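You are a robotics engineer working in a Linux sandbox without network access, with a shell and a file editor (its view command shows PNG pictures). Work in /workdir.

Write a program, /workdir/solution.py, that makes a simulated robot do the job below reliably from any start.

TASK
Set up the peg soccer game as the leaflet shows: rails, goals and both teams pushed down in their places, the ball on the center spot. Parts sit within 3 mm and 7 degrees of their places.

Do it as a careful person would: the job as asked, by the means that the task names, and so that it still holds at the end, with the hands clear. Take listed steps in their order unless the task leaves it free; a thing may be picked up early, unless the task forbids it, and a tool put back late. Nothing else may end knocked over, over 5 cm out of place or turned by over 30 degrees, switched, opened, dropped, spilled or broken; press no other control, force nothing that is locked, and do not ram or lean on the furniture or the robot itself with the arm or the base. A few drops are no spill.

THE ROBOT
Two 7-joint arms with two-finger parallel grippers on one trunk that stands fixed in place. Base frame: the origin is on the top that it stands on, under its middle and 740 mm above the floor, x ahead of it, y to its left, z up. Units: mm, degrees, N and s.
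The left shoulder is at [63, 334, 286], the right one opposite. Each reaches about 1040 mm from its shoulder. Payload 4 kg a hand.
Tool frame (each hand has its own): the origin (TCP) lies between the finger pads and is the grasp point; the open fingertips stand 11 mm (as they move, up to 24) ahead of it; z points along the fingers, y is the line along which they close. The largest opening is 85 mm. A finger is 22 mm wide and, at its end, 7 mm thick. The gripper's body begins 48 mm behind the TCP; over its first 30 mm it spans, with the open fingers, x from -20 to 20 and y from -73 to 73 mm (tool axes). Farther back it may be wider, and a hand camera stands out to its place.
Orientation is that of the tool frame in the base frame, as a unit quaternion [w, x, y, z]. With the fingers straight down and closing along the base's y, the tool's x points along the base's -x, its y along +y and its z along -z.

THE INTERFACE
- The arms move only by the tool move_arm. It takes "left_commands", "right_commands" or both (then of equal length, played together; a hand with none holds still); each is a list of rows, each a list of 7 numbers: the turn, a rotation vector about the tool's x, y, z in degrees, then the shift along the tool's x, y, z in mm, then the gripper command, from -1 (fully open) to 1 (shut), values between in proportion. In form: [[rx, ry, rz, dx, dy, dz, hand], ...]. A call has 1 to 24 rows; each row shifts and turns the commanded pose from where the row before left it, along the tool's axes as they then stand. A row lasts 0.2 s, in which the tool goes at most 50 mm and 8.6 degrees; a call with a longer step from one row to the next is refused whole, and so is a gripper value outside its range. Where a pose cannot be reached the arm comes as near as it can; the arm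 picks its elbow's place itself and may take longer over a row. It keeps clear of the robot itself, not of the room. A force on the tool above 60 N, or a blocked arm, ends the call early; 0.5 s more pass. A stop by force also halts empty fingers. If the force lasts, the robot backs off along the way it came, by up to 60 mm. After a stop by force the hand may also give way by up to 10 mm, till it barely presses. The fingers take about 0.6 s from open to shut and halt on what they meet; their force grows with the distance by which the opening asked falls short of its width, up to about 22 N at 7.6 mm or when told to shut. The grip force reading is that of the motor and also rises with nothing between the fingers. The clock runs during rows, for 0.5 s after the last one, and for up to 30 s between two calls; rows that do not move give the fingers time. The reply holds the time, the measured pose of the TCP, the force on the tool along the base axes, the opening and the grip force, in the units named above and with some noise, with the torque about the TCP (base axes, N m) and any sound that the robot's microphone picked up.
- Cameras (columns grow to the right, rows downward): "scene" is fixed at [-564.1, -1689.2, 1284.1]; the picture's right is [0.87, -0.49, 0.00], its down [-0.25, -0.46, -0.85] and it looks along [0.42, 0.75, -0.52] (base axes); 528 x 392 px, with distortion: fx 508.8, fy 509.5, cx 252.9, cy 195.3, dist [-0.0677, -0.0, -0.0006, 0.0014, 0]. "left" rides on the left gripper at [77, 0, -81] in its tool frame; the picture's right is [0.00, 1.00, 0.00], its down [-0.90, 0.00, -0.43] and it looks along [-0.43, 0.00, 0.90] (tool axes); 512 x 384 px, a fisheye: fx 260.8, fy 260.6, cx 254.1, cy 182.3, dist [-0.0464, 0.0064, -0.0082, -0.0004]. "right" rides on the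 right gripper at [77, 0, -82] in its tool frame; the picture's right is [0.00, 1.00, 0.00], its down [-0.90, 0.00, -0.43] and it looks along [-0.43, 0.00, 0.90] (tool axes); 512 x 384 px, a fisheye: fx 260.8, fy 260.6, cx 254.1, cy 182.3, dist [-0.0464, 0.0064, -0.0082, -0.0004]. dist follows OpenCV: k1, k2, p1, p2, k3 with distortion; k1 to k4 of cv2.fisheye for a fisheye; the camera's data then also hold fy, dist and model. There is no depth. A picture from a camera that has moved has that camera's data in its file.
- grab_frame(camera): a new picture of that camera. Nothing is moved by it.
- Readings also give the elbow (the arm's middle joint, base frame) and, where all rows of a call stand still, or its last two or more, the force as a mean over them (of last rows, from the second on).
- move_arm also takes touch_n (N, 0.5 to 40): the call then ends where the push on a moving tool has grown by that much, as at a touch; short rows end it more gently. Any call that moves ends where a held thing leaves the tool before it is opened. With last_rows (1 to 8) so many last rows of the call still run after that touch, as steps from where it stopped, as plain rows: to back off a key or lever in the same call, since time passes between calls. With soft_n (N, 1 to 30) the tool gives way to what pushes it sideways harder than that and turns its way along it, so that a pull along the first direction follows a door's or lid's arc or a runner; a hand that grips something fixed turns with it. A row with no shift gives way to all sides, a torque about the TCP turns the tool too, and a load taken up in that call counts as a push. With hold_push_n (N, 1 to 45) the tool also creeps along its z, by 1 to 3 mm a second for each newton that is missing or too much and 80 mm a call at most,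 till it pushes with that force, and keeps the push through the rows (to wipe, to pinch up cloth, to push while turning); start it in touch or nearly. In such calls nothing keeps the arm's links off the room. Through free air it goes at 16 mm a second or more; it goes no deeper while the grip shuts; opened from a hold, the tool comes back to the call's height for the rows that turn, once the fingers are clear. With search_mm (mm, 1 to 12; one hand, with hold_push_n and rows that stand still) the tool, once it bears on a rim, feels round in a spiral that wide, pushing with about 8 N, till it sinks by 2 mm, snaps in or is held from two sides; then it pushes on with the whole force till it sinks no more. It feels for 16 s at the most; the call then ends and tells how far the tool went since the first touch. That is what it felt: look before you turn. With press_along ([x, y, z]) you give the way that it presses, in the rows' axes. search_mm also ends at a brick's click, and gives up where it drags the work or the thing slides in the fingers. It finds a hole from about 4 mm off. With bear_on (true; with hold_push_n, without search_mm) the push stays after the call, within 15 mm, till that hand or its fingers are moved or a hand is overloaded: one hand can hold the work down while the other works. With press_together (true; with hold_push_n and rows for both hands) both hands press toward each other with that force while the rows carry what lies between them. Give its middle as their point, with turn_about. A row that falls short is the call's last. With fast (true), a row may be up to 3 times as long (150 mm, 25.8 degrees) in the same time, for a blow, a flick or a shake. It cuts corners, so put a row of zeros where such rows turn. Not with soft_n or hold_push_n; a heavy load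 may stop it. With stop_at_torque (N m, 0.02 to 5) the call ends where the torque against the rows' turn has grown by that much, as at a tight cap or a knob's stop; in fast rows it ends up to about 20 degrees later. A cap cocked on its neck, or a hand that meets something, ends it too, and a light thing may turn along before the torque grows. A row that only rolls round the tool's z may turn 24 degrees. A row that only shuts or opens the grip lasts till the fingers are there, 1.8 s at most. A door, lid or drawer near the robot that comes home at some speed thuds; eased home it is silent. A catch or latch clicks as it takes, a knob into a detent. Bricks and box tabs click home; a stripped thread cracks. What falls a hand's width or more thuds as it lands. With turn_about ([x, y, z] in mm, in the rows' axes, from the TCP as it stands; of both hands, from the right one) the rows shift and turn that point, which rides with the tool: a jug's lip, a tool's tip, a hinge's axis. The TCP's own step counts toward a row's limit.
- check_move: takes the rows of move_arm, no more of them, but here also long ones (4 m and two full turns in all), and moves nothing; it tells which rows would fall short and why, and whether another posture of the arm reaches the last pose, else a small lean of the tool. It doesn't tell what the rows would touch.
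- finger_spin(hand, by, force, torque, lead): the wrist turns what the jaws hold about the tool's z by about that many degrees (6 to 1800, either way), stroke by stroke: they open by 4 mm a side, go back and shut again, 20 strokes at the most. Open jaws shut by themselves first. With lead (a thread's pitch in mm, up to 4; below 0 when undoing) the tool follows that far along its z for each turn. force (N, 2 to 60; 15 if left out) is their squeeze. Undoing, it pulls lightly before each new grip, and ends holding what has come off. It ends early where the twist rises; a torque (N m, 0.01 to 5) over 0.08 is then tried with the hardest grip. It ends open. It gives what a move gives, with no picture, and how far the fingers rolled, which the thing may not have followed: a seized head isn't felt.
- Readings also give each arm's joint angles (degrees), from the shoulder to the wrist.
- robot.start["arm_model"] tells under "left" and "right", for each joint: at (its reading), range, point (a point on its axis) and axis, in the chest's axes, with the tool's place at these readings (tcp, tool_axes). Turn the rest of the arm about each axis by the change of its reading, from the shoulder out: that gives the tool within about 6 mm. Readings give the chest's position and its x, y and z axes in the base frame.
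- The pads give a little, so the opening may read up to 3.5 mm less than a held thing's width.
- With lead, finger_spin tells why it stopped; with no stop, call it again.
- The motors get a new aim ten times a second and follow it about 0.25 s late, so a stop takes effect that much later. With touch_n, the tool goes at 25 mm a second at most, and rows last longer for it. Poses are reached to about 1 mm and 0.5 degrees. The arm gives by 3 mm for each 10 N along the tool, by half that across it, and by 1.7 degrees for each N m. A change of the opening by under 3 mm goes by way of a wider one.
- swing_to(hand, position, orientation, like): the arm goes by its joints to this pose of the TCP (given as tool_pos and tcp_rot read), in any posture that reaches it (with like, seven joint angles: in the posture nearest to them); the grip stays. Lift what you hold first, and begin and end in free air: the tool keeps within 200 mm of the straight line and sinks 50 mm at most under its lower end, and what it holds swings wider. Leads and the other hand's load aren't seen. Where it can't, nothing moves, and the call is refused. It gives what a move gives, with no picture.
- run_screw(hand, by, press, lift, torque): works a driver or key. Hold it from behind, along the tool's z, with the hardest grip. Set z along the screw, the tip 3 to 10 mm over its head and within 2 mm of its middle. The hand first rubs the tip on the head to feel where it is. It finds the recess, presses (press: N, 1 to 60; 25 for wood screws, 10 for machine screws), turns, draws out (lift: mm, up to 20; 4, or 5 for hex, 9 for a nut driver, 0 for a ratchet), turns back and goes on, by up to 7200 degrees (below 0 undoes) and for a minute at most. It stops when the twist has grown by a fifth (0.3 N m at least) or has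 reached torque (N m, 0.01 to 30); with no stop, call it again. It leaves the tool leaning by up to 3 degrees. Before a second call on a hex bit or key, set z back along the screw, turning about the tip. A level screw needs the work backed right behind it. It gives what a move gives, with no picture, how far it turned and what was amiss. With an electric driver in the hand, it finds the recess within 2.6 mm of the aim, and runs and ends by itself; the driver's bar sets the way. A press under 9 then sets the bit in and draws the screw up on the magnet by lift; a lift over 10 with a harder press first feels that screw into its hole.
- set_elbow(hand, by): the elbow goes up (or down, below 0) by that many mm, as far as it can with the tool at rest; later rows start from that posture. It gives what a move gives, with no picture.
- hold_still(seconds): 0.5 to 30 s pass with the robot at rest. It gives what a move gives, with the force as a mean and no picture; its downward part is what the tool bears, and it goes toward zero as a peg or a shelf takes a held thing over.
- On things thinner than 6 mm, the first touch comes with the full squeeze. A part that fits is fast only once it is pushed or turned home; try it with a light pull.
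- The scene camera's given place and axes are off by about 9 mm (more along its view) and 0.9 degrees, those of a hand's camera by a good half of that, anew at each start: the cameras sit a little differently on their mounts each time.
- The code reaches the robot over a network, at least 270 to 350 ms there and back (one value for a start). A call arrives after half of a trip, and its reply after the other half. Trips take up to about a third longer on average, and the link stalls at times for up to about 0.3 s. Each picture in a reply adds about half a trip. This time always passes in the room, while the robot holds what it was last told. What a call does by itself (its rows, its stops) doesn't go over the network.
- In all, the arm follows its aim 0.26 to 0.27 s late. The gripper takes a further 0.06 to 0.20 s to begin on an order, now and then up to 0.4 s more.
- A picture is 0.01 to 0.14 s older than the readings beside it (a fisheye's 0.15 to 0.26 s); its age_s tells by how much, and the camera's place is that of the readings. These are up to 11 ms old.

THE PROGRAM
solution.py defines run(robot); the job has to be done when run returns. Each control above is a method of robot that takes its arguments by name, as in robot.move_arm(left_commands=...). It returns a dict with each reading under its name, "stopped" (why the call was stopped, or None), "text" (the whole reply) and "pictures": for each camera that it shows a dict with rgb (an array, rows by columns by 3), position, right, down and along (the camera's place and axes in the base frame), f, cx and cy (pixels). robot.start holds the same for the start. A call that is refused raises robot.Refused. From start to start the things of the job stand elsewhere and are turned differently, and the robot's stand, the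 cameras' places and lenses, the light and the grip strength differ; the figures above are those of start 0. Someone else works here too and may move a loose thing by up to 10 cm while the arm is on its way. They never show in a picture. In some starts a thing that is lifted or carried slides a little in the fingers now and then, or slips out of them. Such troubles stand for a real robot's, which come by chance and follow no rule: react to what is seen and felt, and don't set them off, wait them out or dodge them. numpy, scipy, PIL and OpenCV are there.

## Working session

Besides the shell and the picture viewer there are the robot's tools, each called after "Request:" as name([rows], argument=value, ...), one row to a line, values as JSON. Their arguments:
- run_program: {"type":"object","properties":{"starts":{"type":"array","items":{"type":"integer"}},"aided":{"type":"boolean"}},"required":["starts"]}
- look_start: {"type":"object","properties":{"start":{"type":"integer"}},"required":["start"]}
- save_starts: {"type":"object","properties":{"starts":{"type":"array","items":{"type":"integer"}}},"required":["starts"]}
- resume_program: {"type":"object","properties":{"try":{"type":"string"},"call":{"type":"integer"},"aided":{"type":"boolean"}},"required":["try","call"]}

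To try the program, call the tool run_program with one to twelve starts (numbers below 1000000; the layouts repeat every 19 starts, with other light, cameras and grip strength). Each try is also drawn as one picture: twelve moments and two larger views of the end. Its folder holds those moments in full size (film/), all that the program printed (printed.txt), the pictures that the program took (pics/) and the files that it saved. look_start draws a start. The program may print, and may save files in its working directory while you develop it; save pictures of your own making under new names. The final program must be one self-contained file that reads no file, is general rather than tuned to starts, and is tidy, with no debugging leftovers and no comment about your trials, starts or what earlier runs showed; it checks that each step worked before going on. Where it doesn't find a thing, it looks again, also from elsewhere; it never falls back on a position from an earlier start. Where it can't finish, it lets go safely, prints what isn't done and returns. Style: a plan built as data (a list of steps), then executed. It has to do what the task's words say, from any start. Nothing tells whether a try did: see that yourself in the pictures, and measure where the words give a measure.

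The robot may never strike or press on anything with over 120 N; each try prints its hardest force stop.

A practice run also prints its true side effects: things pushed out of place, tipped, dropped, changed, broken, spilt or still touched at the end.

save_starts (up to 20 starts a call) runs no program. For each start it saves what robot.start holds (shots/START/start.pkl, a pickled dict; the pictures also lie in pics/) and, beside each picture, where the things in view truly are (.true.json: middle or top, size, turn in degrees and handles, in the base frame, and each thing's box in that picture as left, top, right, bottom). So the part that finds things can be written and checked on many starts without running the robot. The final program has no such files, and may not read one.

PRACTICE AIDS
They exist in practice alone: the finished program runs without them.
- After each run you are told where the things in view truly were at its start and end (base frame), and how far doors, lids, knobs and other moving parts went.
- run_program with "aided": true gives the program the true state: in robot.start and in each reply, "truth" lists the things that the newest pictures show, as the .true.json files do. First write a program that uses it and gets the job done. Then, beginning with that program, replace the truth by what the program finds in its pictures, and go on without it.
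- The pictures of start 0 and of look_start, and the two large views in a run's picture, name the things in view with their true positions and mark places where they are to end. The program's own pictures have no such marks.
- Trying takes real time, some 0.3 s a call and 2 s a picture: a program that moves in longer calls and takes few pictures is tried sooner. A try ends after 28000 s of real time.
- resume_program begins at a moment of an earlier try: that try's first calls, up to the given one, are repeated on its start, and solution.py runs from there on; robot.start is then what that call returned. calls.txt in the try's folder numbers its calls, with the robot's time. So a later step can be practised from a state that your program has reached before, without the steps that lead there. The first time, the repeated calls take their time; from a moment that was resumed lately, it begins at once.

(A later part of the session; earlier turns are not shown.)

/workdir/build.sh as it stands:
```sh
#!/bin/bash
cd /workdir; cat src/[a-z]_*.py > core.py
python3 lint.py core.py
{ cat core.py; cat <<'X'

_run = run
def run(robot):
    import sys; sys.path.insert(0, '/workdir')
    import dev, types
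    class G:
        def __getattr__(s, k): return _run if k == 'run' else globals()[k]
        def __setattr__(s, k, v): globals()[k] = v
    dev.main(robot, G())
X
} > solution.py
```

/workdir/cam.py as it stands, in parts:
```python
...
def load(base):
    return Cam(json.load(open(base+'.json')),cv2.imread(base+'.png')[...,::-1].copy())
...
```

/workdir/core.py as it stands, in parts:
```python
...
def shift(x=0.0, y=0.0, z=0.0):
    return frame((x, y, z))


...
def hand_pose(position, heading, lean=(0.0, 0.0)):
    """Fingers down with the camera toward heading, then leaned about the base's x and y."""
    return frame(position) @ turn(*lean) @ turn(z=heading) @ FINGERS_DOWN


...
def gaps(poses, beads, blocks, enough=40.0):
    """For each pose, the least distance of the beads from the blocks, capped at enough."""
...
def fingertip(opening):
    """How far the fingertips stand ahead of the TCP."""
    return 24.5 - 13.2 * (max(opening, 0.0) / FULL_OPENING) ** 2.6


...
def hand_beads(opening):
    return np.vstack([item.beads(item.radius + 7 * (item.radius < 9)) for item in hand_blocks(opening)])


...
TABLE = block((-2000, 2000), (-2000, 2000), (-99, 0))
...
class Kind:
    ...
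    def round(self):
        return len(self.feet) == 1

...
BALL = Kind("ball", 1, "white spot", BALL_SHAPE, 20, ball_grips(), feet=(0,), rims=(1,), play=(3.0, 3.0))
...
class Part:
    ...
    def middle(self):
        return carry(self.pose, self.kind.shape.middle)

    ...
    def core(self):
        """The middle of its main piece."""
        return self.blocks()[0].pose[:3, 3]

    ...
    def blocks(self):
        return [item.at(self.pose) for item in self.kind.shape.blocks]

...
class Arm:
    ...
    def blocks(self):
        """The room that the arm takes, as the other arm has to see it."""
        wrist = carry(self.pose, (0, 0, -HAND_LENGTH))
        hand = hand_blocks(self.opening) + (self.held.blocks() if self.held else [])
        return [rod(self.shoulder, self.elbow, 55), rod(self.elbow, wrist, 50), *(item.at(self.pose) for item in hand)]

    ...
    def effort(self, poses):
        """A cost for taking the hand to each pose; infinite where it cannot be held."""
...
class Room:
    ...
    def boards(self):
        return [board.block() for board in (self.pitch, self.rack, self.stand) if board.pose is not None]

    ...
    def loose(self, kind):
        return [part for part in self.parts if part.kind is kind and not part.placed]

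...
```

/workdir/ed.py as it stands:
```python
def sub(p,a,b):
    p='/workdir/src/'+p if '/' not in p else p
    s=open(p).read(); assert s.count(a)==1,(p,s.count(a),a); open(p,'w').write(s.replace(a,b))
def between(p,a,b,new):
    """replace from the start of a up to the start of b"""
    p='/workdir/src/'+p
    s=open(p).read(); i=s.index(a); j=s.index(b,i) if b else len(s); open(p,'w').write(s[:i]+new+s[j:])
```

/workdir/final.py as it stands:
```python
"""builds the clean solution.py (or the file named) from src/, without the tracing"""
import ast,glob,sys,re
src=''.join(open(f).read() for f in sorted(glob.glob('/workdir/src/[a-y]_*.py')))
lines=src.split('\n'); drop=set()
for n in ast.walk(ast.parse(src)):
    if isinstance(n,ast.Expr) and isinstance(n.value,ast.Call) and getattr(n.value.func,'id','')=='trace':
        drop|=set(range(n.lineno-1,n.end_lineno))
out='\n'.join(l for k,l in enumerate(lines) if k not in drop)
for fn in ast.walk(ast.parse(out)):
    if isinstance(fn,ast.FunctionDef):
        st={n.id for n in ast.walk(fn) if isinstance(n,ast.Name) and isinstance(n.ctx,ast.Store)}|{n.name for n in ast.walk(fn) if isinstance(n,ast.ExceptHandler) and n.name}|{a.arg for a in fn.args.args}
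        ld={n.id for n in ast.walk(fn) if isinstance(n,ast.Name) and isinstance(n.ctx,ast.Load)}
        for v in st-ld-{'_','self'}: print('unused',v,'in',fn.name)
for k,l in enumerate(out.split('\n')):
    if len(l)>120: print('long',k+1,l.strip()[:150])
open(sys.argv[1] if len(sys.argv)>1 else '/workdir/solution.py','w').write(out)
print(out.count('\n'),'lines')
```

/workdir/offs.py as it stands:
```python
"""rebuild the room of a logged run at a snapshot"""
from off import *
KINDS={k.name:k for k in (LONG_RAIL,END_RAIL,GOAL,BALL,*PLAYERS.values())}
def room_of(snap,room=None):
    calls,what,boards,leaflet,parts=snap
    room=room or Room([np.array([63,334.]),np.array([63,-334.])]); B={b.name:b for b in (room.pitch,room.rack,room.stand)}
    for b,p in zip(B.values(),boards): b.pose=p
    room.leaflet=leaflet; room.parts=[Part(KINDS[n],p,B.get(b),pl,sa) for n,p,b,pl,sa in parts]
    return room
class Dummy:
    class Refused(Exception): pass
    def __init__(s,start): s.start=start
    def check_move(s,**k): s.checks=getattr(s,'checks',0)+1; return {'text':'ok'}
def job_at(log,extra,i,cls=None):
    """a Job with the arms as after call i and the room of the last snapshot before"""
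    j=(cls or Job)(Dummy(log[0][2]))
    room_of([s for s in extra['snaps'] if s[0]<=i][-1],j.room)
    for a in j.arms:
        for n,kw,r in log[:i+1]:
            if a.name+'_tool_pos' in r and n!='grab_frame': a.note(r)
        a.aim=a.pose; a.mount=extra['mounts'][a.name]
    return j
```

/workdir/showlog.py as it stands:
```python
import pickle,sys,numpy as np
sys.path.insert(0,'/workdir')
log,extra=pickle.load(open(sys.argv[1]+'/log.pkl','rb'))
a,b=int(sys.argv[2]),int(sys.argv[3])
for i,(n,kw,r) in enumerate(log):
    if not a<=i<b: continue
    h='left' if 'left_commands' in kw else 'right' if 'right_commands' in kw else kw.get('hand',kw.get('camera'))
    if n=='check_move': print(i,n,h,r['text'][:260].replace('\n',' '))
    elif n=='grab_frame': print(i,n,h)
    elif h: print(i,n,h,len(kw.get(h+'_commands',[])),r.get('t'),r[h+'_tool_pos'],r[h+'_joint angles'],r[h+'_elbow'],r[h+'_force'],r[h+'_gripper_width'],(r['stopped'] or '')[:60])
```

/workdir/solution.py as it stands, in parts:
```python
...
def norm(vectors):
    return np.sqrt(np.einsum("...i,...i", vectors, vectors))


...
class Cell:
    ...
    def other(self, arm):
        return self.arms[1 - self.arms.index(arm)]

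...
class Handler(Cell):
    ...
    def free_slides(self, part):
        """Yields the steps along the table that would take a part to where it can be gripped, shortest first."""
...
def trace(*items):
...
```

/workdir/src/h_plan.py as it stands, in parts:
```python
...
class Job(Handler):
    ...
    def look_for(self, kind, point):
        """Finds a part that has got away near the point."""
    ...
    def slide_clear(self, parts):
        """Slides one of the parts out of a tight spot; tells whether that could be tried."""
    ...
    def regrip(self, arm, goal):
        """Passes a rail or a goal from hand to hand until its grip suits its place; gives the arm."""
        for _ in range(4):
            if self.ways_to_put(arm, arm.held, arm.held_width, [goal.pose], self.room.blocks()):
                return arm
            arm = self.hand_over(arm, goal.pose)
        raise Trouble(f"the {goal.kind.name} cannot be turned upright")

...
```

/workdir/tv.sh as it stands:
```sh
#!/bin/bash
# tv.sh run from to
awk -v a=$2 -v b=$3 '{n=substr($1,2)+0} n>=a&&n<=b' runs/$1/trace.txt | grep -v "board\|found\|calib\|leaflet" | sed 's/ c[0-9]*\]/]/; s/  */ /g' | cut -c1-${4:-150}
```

```bash
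cd /workdir && ls -la runs/*/log.pkl | awk '{print $5,$9}' | tail -22 | tr '\n' ';'; echo; python3 showlog.py runs/028_start9 505 515 | cut -c1-230; ./tv.sh 028_start9 495 515 140; ./tv.sh 028_start11 432 459 140 | grep -v "in place"
```

```text
37364667 runs/023_start106/log.pkl;23735157 runs/023_start110/log.pkl;29300762 runs/025_start209/log.pkl;28419663 runs/025_start211/log.pkl;26621799 runs/025_start213/log.pkl;28027164 runs/025_start215/log.pkl;28883711 runs/025_start217/log.pkl;37105698 runs/025_start218/log.pkl;27360460 runs/025_start220/log.pkl;27196945 runs/025_start221/log.pkl;30929724 runs/025_start224/log.pkl;28090679 runs/025_start225/log.pkl;28993808 runs/025_start226/log.pkl;29069849 runs/025_start227/log.pkl;29776773 runs/027_start11/log.pkl;30079448 runs/027_start18/log.pkl;34385994 runs/027_start5/log.pkl;32482200 runs/027_start9/log.pkl;31884580 runs/028_start11/log.pkl;37025091 runs/028_start18/log.pkl;35315664 runs/028_start3/log.pkl;35784553 runs/028_start9/log.pkl;
505 check_move left left hand would fall short: row 18, 19, 20, 21 (row 18: the arm would meet the robot's body; short by 18.0 mm and 5.0 degrees; another posture of the arm reaches the last pose)
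506 check_move left every row is in reach
507 check_move left every row is in reach
508 move_arm left 20 1187.3 [169.1, -396.7, 148.9] [58.1, 65.7, -60.9, 51.9, 50.8, 64.5, 6.9] [268.0, 9.3, 462.1] [0.5, -0.1, -0.3] 16.0 
509 move_arm left 7 1189.5 [170.1, -398.4, 82.2] [57.3, 70.4, -59.4, 55.4, 54.2, 58.0, 5.4] [281.6, 0.9, 431.1] [-0.5, -0.4, -0.2] 16.0 
510 move_arm left 2 1190.9 [170.2, -398.4, 82.3] [57.3, 70.4, -59.4, 55.4, 54.2, 58.0, 5.4] [281.6, 0.9, 431.1] [-0.8, 0.3, -0.7] 35.9 
511 grab_frame left
512 move_arm left 2 1192.7 [171.0, -396.9, 79.5] [57.2, 70.4, -59.0, 56.1, 54.3, 57.4, 4.6] [277.1, 3.4, 432.5] [0.7, -0.7, 0.3] 35.9 
513 move_arm left 12 1194.3 [170.1, -398.5, 66.6] [57.4, 71.3, -58.4, 56.3, 54.7, 56.2, 4.4] [281.0, 4.0, 428.0] [-0.4, -0.4, 0.1] 35.9 
514 move_arm left 6 1200.0 [169.5, -398.1, 113.2] [88.1, 58.0, 28.1, 55.7, -41.2, 57.9, 51.0] [78.2, -28.0, 505.7] [-1.5, -1.1, 0.0] 35.9 
[498 t1166] come in left (289.88 -177.16)
[509 t1190] pick ball left [ 169.25 -397.95 30.72] (-108.04 [-19. 6.21]) 2.00 20
[511 t1191] refit ball [ 168.38 -404.59 0.23] [1.45 0.44 0. ] 0.76 25
[514 t1200] look for ball [ 168.39 -404.6 10.23]
[432 t960] trouble: the ball slipped out of the fingers
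[452 t1013] === step ball on the center spot
[452 t1013] slide push ball [25. -0. 0.]
[452 t1013] slide push ball [24.97 1.16 0. ]
[452 t1013] slide push ball [50. -0. 0.]
[452 t1013] slide push ball [49.95 2.31 0. ]
[452 t1013] slide push ball [80. -0. 0.]
[452 t1013] slide push ball [79.91 3.7 0. ]
[452 t1013] slide push ball [120. -0.01 0. ]
[452 t1013] slide push ball [119.87 5.54 0. ]
[452 t1013] slide drag ball [25. -0. 0.]
[458 t1058] finger on right [-0.95 2.13 -0.76] [-0.7 0.4 0.9]
```

```bash
cd /workdir && cat > t27.py <<'EOF'
from offs import *
import core; core.trace=lambda *a:None
log,extra=pickle.load(open('runs/028_start9/log.pkl','rb'))
for i in (513,514): print(i,log[i][2]['stopped'],'|',log[i][2]['text'][:420].replace('\n',' | '))
log,extra=pickle.load(open('runs/028_start11/log.pkl','rb'))
j=job_at(log,extra,452); B=j.room.loose(BALL)[0]; print(B.middle,j.room.pitch.pose[:2,3],j.room.stand.pose[:2,3])
for aside in (0,-4,4,-8,8):
  for yaw in (0,90,180):
    t=hand_pose((B.middle[0]-26,B.middle[1]+aside,4),yaw)@shift(z=-fingertip(0)); b=hand_beads(0)
    print(aside,yaw,[round(gaps([t],b,[x])[0],1) for x in [TABLE]+j.room.boards()],round(gaps([t],b,[i for p in j.room.parts if p is not B for i in p.blocks()])[0],1),[a.effort(t[None]).round(1) for a in j.arms])
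EOF
python3 t27.py
```

```text
513 None | t: 1194.3 | left_tool_pos: [170.1, -398.5, 66.6] | left_tcp_rot: [-0.141, -0.579, 0.796, -0.104] | left_force: [-0.4, -0.4, 0.1] | left_ft_torque: [0.01, -0.01, 0.04] | left_gripper_width: 35.9 | left_finger_force: 0.0 | left_joint angles: [57.4, 71.3, -58.4, 56.3, 54.7, 56.2, 4.4] | left_elbow: [281.0, 4.0, 428.0] | left hand out of reach, approached as far as the arm can: row 4 (row 4: the arm would meet the robot's body; short by 5
514 None | t: 1200.0 | left_tool_pos: [169.5, -398.1, 113.2] | left_tcp_rot: [-0.141, -0.58, 0.796, -0.102] | left_force: [-1.5, -1.1, 0.0] | left_mean force: [0.09, 0.09, 0.26] | left_ft_torque: [0.01, 0.0, 0.01] | left_gripper_width: 35.9 | left_finger_force: 0.0 | left_joint angles: [88.1, 58.0, 28.1, 55.7, -41.2, 57.9, 51.0] | left_elbow: [78.2, -28.0, 505.7] | right_tool_pos: [255.4, -642.9, 335.3] | right_tcp_rot: [-0.001, 0.844, -0.536, 0.0] | 
[ 371.35 -226.33    9.96] [364.74 -54.68] [ 365.16 -284.51]
0 0 [np.float64(4.0), np.float64(7.2), np.float64(40.0), np.float64(-1.3)] -7.0 [array([0.3]), array([0.4])]
0 90 [np.float64(4.0), np.float64(10.7), np.float64(40.0), np.float64(2.2)] -8.5 [array([1.6]), array([0.3])]
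0 180 [np.float64(4.0), np.float64(7.2), np.float64(40.0), np.float64(-1.3)] -7.0 [array([0.4]), array([2.1])]
-4 0 [np.float64(4.0), np.float64(11.2), np.float64(40.0), np.float64(-5.3)] -6.2 [array([0.3]), array([0.4])]
-4 90 [np.float64(4.0), np.float64(14.7), np.float64(40.0), np.float64(-1.8)] -6.9 [array([1.6]), array([0.3])]
-4 180 [np.float64(4.0), np.float64(11.2), np.float64(40.0), np.float64(-5.3)] -6.2 [array([0.4]), array([2.2])]
4 0 [np.float64(4.0), np.float64(3.2), np.float64(40.0), np.float64(2.7)] -6.4 [array([0.3]), array([0.4])]
4 90 [np.float64(4.0), np.float64(6.7), np.float64(40.0), np.float64(6.2)] -6.9 [array([1.6]), array([0.3])]
4 180 [np.float64(4.0), np.float64(3.2), np.float64(40.0), np.float64(2.7)] -6.4 [array([0.3]), array([2.])]
-8 0 [np.float64(4.0), np.float64(15.2), np.float64(40.0), np.float64(-6.0)] -7.0 [array([0.3]), array([0.4])]
-8 90 [np.float64(4.0), np.float64(18.7), np.float64(40.0), np.float64(-5.8)] -8.3 [array([1.6]), array([0.3])]
-8 180 [np.float64(4.0), np.float64(15.2), np.float64(40.0), np.float64(-6.0)] -7.0 [array([0.4]), array([2.2])]
8 0 [np.float64(4.0), np.float64(-0.8), np.float64(40.0), np.float64(6.7)] -7.0 [array([0.3]), array([0.3])]
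8 90 [np.float64(4.0), np.float64(2.7), np.float64(40.0), np.float64(10.2)] -8.3 [array([1.5]), array([0.2])]
8 180 [np.float64(4.0), np.float64(-0.8), np.float64(40.0), np.float64(6.7)] -7.0 [array([0.3]), array([1.9])]
```

```bash
cd /workdir && rm -rf src_028 && cp -r src src_028 && echo "dict(rail=0.2,goal=0.7,most=2,tip=0.4,seed=7,steps=range(6))" > inject.txt && ./build.sh
```

```text
attr? other T 632
```

Request:
run_program(starts=[14,7,2,12,18,9])

```text
start 14: the program ran to its end; ended at 635 s after 321 calls; force stops 0; side effects: none; picture: runs/029_start14/film.png
truly, at the start (base frame, mm): long rail middle [364.0, 281.0, 27.0], turned -4.0 degrees; end rail middle [359.0, 214.0, 20.0], turned -4.0 degrees; white goal middle [290.0, -259.0, 40.0], turned -90.0 degrees; red peg player middle [179.0, -286.0, 27.0], turned -127.0 degrees; red peg player middle [155.0, -21.0, 27.0], turned -138.0 degrees; red peg player middle [210.0, -331.0, 27.0], turned -142.0 degrees; red peg player middle [212.0, 89.0, 27.0], turned -22.0 degrees; long rail middle [366.0, 315.0, 27.0], turned -4.0 degrees; end rail middle [362.0, 248.0, 20.0], turned -4.0 degrees; white goal middle [290.0, -211.0, 40.0], turned -90.0 degrees; blue peg player middle [333.0, -370.0, 9.0], turned 10.0 degrees; blue peg player middle [543.0, -347.0, 27.0], turned -135.0 degrees; blue peg player middle [286.0, -326.0, 9.0], turned 167.0 degrees; blue peg player middle [366.0, -378.0, 27.0], turned -153.0 degrees; white wooden ball middle [174.0, -246.0, 10.0], turned -175.0 degrees; peg soccer leaflet middle [629.0, -5.0, 133.0], turned -90.0 degrees
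truly, at the end (base frame, mm): long rail middle [450.0, -5.0, 29.0], turned 90.0 degrees; end rail middle [365.0, 130.0, 34.0], turned 0.0 degrees; white goal middle [365.0, -120.0, 42.0], turned -90.0 degrees; red peg player middle [179.0, -286.0, 27.0], turned -127.0 degrees; red peg player middle [155.0, -21.0, 27.0], turned -138.0 degrees; red peg player middle [210.0, -331.0, 27.0], turned -142.0 degrees; red peg player middle [212.0, 89.0, 27.0], turned -22.0 degrees; long rail middle [280.0, -5.0, 29.0], turned -90.0 degrees; end rail middle [364.0, -140.0, 34.0], turned 0.0 degrees; white goal middle [364.0, 110.0, 42.0], turned -90.0 degrees; blue peg player middle [333.0, -370.0, 9.0], turned 10.0 degrees; blue peg player middle [543.0, -347.0, 27.0], turned -135.0 degrees; blue peg player middle [286.0, -326.0, 9.0], turned 167.0 degrees; blue peg player middle [366.0, -378.0, 27.0], turned -153.0 degrees; white wooden ball middle [174.0, -246.0, 10.0], turned -175.0 degrees; catch cup middle [255.0, 645.0, 9.0], turned -90.0 degrees
goal at the red end: the goal slipped out of the fingers
The game is set up.

start 7: the program ran to its end; ended at 489 s after 252 calls; force stops 0; side effects: none; picture: runs/029_start7/film.png
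truly, at the start (base frame, mm): long rail middle [353.0, 272.0, 27.0], turned -4.0 degrees; end rail middle [348.0, 204.0, 20.0], turned -4.0 degrees; white goal middle [290.0, -259.0, 40.0], turned -90.0 degrees; red peg player middle [283.0, -345.0, 27.0], turned 156.0 degrees; red peg player middle [180.0, -38.0, 27.0], turned -68.0 degrees; red peg player middle [409.0, -352.0, 27.0], turned -73.0 degrees; red peg player middle [140.0, -94.0, 27.0], turned -27.0 degrees; long rail middle [355.0, 306.0, 27.0], turned -4.0 degrees; end rail middle [350.0, 238.0, 20.0], turned -4.0 degrees; white goal middle [290.0, -211.0, 40.0], turned -90.0 degrees; blue peg player middle [490.0, -211.0, 32.0], turned -90.0 degrees; blue peg player middle [526.0, -325.0, 27.0], turned 31.0 degrees; blue peg player middle [476.0, -361.0, 27.0], turned -71.0 degrees; blue peg player middle [515.0, -366.0, 27.0], turned -102.0 degrees; white wooden ball middle [293.0, -174.0, 10.0], turned 15.0 degrees; peg soccer leaflet middle [629.0, -5.0, 133.0], turned -90.0 degrees
truly, at the end (base frame, mm): long rail middle [450.0, -4.0, 29.0], turned -90.0 degrees; end rail middle [365.0, 130.0, 34.0], turned 0.0 degrees; white goal middle [365.0, -119.0, 42.0], turned -90.0 degrees; red peg player middle [283.0, -345.0, 27.0], turned 156.0 degrees; red peg player middle [180.0, -38.0, 27.0], turned -68.0 degrees; red peg player middle [409.0, -352.0, 27.0], turned -73.0 degrees; red peg player middle [140.0, -94.0, 27.0], turned -27.0 degrees; long rail middle [280.0, -4.0, 29.0], turned -90.0 degrees; end rail middle [365.0, -139.0, 34.0], turned 0.0 degrees; white goal middle [365.0, 110.0, 42.0], turned -90.0 degrees; blue peg player middle [490.0, -211.0, 32.0], turned -90.0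 degrees; blue peg player middle [526.0, -325.0, 27.0], turned 31.0 degrees; blue peg player middle [476.0, -361.0, 27.0], turned -71.0 degrees; blue peg player middle [515.0, -366.0, 27.0], turned -102.0 degrees; white wooden ball middle [293.0, -174.0, 10.0], turned 15.0 degrees; catch cup middle [255.0, 645.0, 9.0], turned -90.0 degrees
The game is set up.

start 2: the program ran to its end; ended at 800 s after 401 calls; force stops 0; side effects: none; picture: runs/029_start2/film.png
truly, at the start (base frame, mm): long rail middle [291.0, 275.0, 27.0], turned -5.0 degrees; end rail middle [286.0, 207.0, 20.0], turned -5.0 degrees; white goal middle [290.0, -259.0, 40.0], turned -90.0 degrees; red peg player middle [360.0, -368.0, 27.0], turned 94.0 degrees; red peg player middle [433.0, -311.0, 27.0], turned -116.0 degrees; red peg player middle [196.0, 32.0, 27.0], turned 175.0 degrees; red peg player middle [456.0, -166.0, 20.0], turned -100.0 degrees; long rail middle [294.0, 309.0, 27.0], turned -5.0 degrees; end rail middle [289.0, 241.0, 20.0], turned -5.0 degrees; white goal middle [290.0, -211.0, 40.0], turned -90.0 degrees; blue peg player middle [146.0, -270.0, 27.0], turned -146.0 degrees; blue peg player middle [294.0, -330.0, 27.0], turned 28.0 degrees; blue peg player middle [506.0, -348.0, 27.0], turned -102.0 degrees; blue peg player middle [175.0, -231.0, 27.0], turned -62.0 degrees; white wooden ball middle [413.0, -239.0, 26.0], turned 63.0 degrees; soccer pitch middle [365.0, -5.0, 9.0], turned -90.0 degrees
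truly, at the end (base frame, mm): long rail middle [450.0, -4.0, 29.0], turned -90.0 degrees; end rail middle [365.0, 130.0, 34.0], turned 0.0 degrees; white goal middle [365.0, -120.0, 42.0], turned -90.0 degrees; red peg player middle [360.0, -368.0, 27.0], turned 94.0 degrees; red peg player middle [433.0, -311.0, 27.0], turned -116.0 degrees; red peg player middle [196.0, 32.0, 27.0], turned 175.0 degrees; red peg player middle [135.0, 85.0, 27.0], turned -72.0 degrees; long rail middle [280.0, -4.0, 29.0], turned 90.0 degrees; end rail middle [364.0, -139.0, 34.0], turned 180.0 degrees; white goal middle [365.0, 111.0, 42.0], turned -90.0 degrees; blue peg player middle [294.0, -330.0, 27.0], turned 28.0 degrees; blue peg player middle [506.0, -348.0, 27.0], turned -102.0 degrees; blue peg player middle [175.0, -231.0, 27.0], turned -62.0 degrees; white wooden ball middle [413.0, -239.0, 26.0], turned 63.0 degrees; catch cup middle [255.0, 645.0, 9.0], turned -90.0 degrees; red end cap middle [255.0, 575.0, 7.0], turned 90.0 degrees
long rail at the near side: the long rail slipped out of the fingers
long rail at the near side: the long rail slipped out of the fingers
The game is set up.

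start 12: the program ran to its end; ended at 1114 s after 624 calls; force stops 0; side effects: none; picture: runs/029_start12/film.png
truly, at the start (base frame, mm): long rail middle [276.0, 231.0, 27.0], turned 1.0 degrees; end rail middle [277.0, 163.0, 20.0], turned 1.0 degrees; white goal middle [290.0, -309.0, 40.0], turned -90.0 degrees; red peg player middle [357.0, -375.0, 9.0], turned 177.0 degrees; red peg player middle [155.0, -264.0, 27.0], turned -137.0 degrees; red peg player middle [502.0, -106.0, 27.0], turned -32.0 degrees; red peg player middle [466.0, -389.0, 27.0], turned 145.0 degrees; long rail middle [276.0, 265.0, 27.0], turned 1.0 degrees; end rail middle [277.0, 197.0, 20.0], turned 1.0 degrees; white goal middle [290.0, -261.0, 40.0], turned -90.0 degrees; blue peg player middle [498.0, -163.0, 27.0], turned -157.0 degrees; blue peg player middle [95.0, -90.0, 27.0], turned 149.0 degrees; blue peg player middle [187.0, -347.0, 27.0], turned -38.0 degrees; blue peg player middle [210.0, -49.0, 27.0], turned -34.0 degrees; white wooden ball middle [178.0, -217.0, 10.0], turned -110.0 degrees; soccer pitch middle [365.0, -55.0, 9.0], turned -90.0 degrees
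truly, at the end (base frame, mm): long rail middle [450.0, -55.0, 29.0], turned 90.0 degrees; end rail middle [365.0, 80.0, 34.0], turned 0.0 degrees; white goal middle [365.0, -170.0, 42.0], turned 91.0 degrees; red peg player middle [357.0, -375.0, 9.0], turned 177.0 degrees; red peg player middle [155.0, -264.0, 27.0], turned -137.0 degrees; red peg player middle [502.0, -106.0, 27.0], turned -32.0 degrees; red peg player middle [466.0, -389.0, 27.0], turned 145.0 degrees; long rail middle [280.0, -55.0, 29.0], turned -90.0 degrees; end rail middle [365.0, -189.0, 34.0], turned 180.0 degrees; white goal middle [365.0, 60.0, 42.0], turned -90.0 degrees; blue peg player middle [498.0, -163.0, 27.0], turned -157.0 degrees; blue peg player middle [95.0, -90.0, 27.0], turned 149.0 degrees; blue peg player middle [187.0, -347.0, 27.0], turned -38.0 degrees; blue peg player middle [210.0, -49.0, 27.0], turned -34.0 degrees; white wooden ball middle [178.0, -217.0, 10.0], turned -110.0 degrees; catch cup middle [255.0, 595.0, 9.0], turned -90.0 degrees
goal at the red end: the goal slipped out of the fingers
goal at the blue end: the left hand finds no clear way
goal at the blue end: the goal does not go into its place
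The game is set up.

start 18: the program ran to its end; ended at 910 s after 452 calls; force stops 0; side effects: none; picture: runs/029_start18/film.png
truly, at the start (base frame, mm): long rail middle [273.0, 261.0, 27.0], turned -5.0 degrees; end rail middle [267.0, 193.0, 20.0], turned -5.0 degrees; white goal middle [240.0, -259.0, 40.0], turned -90.0 degrees; red peg player middle [463.0, -328.0, 27.0], turned -54.0 degrees; red peg player middle [447.0, 66.0, 27.0], turned -19.0 degrees; red peg player middle [288.0, -371.0, 27.0], turned 47.0 degrees; red peg player middle [56.0, -205.0, 27.0], turned -144.0 degrees; long rail middle [276.0, 295.0, 27.0], turned -5.0 degrees; end rail middle [270.0, 227.0, 20.0], turned -5.0 degrees; white goal middle [240.0, -211.0, 40.0], turned -90.0 degrees; blue peg player middle [411.0, -345.0, 27.0], turned -2.0 degrees; blue peg player middle [112.0, -199.0, 27.0], turned 67.0 degrees; blue peg player middle [107.0, -239.0, 27.0], turned 117.0 degrees; white wooden ball middle [113.0, -151.0, 10.0], turned 50.0 degrees; peg soccer leaflet middle [579.0, -5.0, 133.0], turned -90.0 degrees; soccer pitch middle [315.0, -5.0, 9.0], turned -90.0 degrees
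truly, at the end (base frame, mm): long rail middle [400.0, -5.0, 29.0], turned 90.0 degrees; end rail middle [314.0, 130.0, 34.0], turned 0.0 degrees; white goal middle [315.0, -120.0, 42.0], turned -90.0 degrees; red peg player middle [463.0, -328.0, 27.0], turned -54.0 degrees; red peg player middle [448.0, 32.0, 9.0], turned 175.0 degrees; red peg player middle [288.0, -371.0, 27.0], turned 47.0 degrees; red peg player middle [56.0, -205.0, 27.0], turned -144.0 degrees; long rail middle [230.0, -5.0, 29.0], turned 90.0 degrees; end rail middle [316.0, -140.0, 34.0], turned 0.0 degrees; white goal middle [314.0, 110.0, 42.0], turned -90.0 degrees; blue peg player middle [411.0, -345.0, 27.0], turned -2.0 degrees; blue peg player middle [112.0, -199.0, 27.0], turned 67.0 degrees; blue peg player middle [107.0, -239.0, 27.0], turned 117.0 degrees; blue peg player middle [89.0, -24.0, 27.0], turned -25.0 degrees; white wooden ball middle [113.0, -151.0, 10.0], turned 50.0 degrees; marble run base middle [315.0, 645.0, 123.0], turned -90.0 degrees
long rail at the far side: the long rail slipped out of the fingers
long rail at the far side: the fingers did not close on the long rail
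long rail at the far side: the fingers did not close on the long rail
The game is set up.

start 9: the program ran to its end; ended at 526 s after 277 calls; force stops 0; side effects: none; picture: runs/029_start9/film.png
truly, at the start (base frame, mm): long rail middle [284.0, -58.0, 27.0], turned 1.0 degrees; end rail middle [285.0, -126.0, 20.0], turned 1.0 degrees; white goal middle [240.0, -609.0, 40.0], turned -90.0 degrees; red peg player middle [281.0, -692.0, 27.0], turned 50.0 degrees; red peg player middle [241.0, -667.0, 27.0], turned -2.0 degrees; red peg player middle [167.0, -461.0, 27.0], turned 77.0 degrees; red peg player middle [449.0, -334.0, 27.0], turned -114.0 degrees; long rail middle [283.0, -24.0, 27.0], turned 1.0 degrees; end rail middle [284.0, -92.0, 20.0], turned 1.0 degrees; white goal middle [240.0, -561.0, 40.0], turned -90.0 degrees; blue peg player middle [549.0, -632.0, 27.0], turned 113.0 degrees; blue peg player middle [98.0, -574.0, 27.0], turned -167.0 degrees; blue peg player middle [56.0, -613.0, 27.0], turned -132.0 degrees; blue peg player middle [140.0, -523.0, 27.0], turned -72.0 degrees; white wooden ball middle [168.0, -405.0, 10.0], turned -165.0 degrees; long spacer middle [420.0, 39.0, 40.0], turned -90.0 degrees
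truly, at the end (base frame, mm): long rail middle [400.0, -354.0, 29.0], turned 90.0 degrees; end rail middle [315.0, -220.0, 34.0], turned 0.0 degrees; white goal middle [315.0, -470.0, 42.0], turned -90.0 degrees; red peg player middle [281.0, -692.0, 27.0], turned 50.0 degrees; red peg player middle [241.0, -667.0, 27.0], turned -2.0 degrees; red peg player middle [167.0, -461.0, 27.0], turned 77.0 degrees; red peg player middle [449.0, -334.0, 27.0], turned -114.0 degrees; long rail middle [230.0, -354.0, 29.0], turned -90.0 degrees; end rail middle [316.0, -489.0, 34.0], turned 0.0 degrees; white goal middle [315.0, -240.0, 42.0], turned -90.0 degrees; blue peg player middle [549.0, -632.0, 27.0], turned 113.0 degrees; blue peg player middle [98.0, -574.0, 27.0], turned -167.0 degrees; blue peg player middle [56.0, -613.0, 27.0], turned -132.0 degrees; blue peg player middle [140.0, -523.0, 27.0], turned -72.0 degrees; white wooden ball middle [168.0, -405.0, 10.0], turned -165.0 degrees; marble chute middle [315.0, 583.0, 34.0], turned -180.0 degrees
The game is set up.
```

```bash
cd /workdir; for s in 12 18; do echo "== $s"; grep "INJECT\|STOP\|trouble\|slide\|swept\|pick \|look for\|hand over\|shown\|closed\|come in" runs/029_start$s/trace.txt | grep -v "force on the tool changed" | sed 's/ t[0-9]* c[0-9]*\]/]/; s/  */ /g' | cut -c1-120 | sed -n '/INJECT\|left the tool/,$p' | head -34; done; grep -c INJECT runs/029_start*/trace.txt | tr '\n' ' '
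```

```text
== 12
[203] INJECT drop goal row 4 of 6 
[205] look for goal [366.11 59.37 150.55]
[231] trouble: the goal slipped out of the fingers
[275] come in left (340.27 -55.24)
[279] pick goal left [ 289.78 -308.73 82.45] (179.93 [ 0. -0.]) 0.00 10
[284] closed 10.20 [ 0.19 -0.22 0.18] [-0.74 0.99 -0.85]
[290] INJECT drop goal row 1 of 4 tipped
[299] trouble: the left hand finds no clear way
[351] shown 0.46 199 [ -1.5 1.03 -11.31] [-0.02 1.33 0.53]
[385] shown 0.56 246 [ 2.33 0.67 -0.3 ] [ 0.03 -1.32 -1.49]
[419] shown 0.60 263 [-0.07 -0.02 0.05] [-0.01 -0.42 -0.45]
[453] shown 0.65 287 [ 0.2 -0.01 0.12] [ 0.02 -0.19 -0.22]
[487] shown 0.69 302 [ 0.16 0.08 -0.32] [ 0.02 0.08 -0.21]
[521] shown 0.70 302 [-0.32 -0.11 0.2 ] [ 0. -0.01 0.17]
[537] trouble: the goal does not go into its place
[594] shown 0.82 356 [-0.35 -0.29 0.26] [0.01 0.46 0.57]
== 18
[80] INJECT drop long rail row 5 of 12 tipped
[82] look for long rail [289.99 -4.95 164.55]
[108] trouble: the long rail slipped out of the fingers
[119] pick long rail right [347.11 54.78 45.55] (44.33 [-6.42 -6.35]) 11.00 32
[126] closed 0.00 [-0.01 -0.07 0.51] [0.48 0.89 0.09]
[128] look for long rail [318.25 11.86 23.19]
[156] trouble: the fingers did not close on the long rail
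[170] pick long rail left [370.74 29.18 45.98] (39.03 [-7.35 -6.13]) 11.00 32
[177] closed 0.00 [-0.44 -0.25 3.19] [ 0.78 1.51 -1.18]
[179] look for long rail [338.03 -10.74 23.65]
[209] trouble: the fingers did not close on the long rail
[220] pick long rail right [448.52 68.21 39.44] (39.13 [-7.14 -5.77]) 11.12 32
[227] closed 32.50 [ 0.17 -0.17 -0.05] [-0.65 0.74 -0.14]
[235] hand over right [339.8 -1.9 128.8] (60.01 [22.92 38.63]) 0.00 6
[241] closed 6.40 [0.17 0.18 0.24] [-0.53 0.56 -1.27]
[255] shown 0.84 270 [-0.12 0.03 0.91] [ 0. -0.41 -0.21]
[261] INJECT drop long rail row 3 of 4 
[274] shown 0.84 275 [ 0.59 -0.18 -12.87] [-0.01 -0.21 0.06]
[296] pick long rail right [276.56 295.14 51.49] (-5.29 [-0. 0.]) 0.00 6
[301] closed 6.50 [ 0.23 -0.07 -0.09] [ 0.41 -1.7 2.29]
[311] shown 0.91 309 [ 0.88 0.07 -0.09] [ 0.02 0.28 -0.12]
[327] pick end rail right [267.01 193.46 44.49] (174.81 [ 0. -0.]) 0.00 6
[332] closed 6.30 [ 0.15 -0.06 0.04] [0.02 0.54 0.29]
[342] shown 0.94 376 [ 0.12 -0.64 0.8 ] [-0.02 0.03 0.19]
[359] pick end rail right [270.75 229.71 44.49] (174.63 [ 0. -0.]) 0.00 6
[364] closed 6.40 [0.04 0.06 0.08] [-0.03 -0.93 -0.31]
[374] shown 0.96 384 [ 0.83 -0.79 0.79] [-0.02 0.08 0.33]
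[398] pick goal left [ 239.95 -210.2 82.45] (-0.10 [-0. 0.]) 0.00 10
[403] closed 10.00 [ 0.21 -0.21 1.34] [-0.3 0.42 -0.85]
[418] pick goal left [ 240.11 -258.58 82.45] (0.02 [-0. -0.]) 0.00 10
[423] closed 9.90 [ 0.1 -0.12 0.21] [ 1.59 -0.94 0.25]
runs/029_start12/trace.txt:2 runs/029_start14/trace.txt:1 runs/029_start18/trace.txt:2 runs/029_start2/trace.txt:2 runs/029_start7/trace.txt:0 runs/029_start9/trace.txt:1 
```

```bash
cd /workdir && cat > /tmp/e.py <<'EOF'
import sys; sys.path.insert(0,'/workdir')
from ed import *
between('h_plan.py','    def slide_clear(self','    def regrip(self','''    def slide_clear(self, parts):
        """Slides one of the parts out of a tight spot; tells whether that could be tried."""
        fallen = [part for part in parts if part.kind is BALL or not part.upright]
        for slide, part in product(self.slides, fallen):
            for step in self.free_slides(part):
                trace("slide", slide.__name__, part.kind.name, step)
                try:
                    slide(part, step)
                except NoWay:
                    continue
                self.look_for(part.kind, part.middle + step / 2)
                if any(norm(other.middle - part.middle) < norm(step) / 3 for other in self.room.loose(part.kind)):
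                    self.slides.reverse()
                return True
        return False

''')
EOF
python3 /tmp/e.py && ./build.sh; python3 final.py && python3 -c "import solution" && grep -n "trace\|open(\|pickle\|import " solution.py | head -20; grep -n "#" solution.py | grep -v "# -----" | head; rm -rf src_030 && cp -r src src_030 && cp solution.py clean_030.py
```

```text
attr? other T 632
2444 lines
10:from contextlib import suppress
11:from copy import copy
12:from dataclasses import dataclass
13:from functools import lru_cache, partial, reduce
14:from itertools import islice, product
16:import cv2
17:import numpy as np
18:from scipy import ndimage
19:from scipy.spatial.transform import Rotation
```

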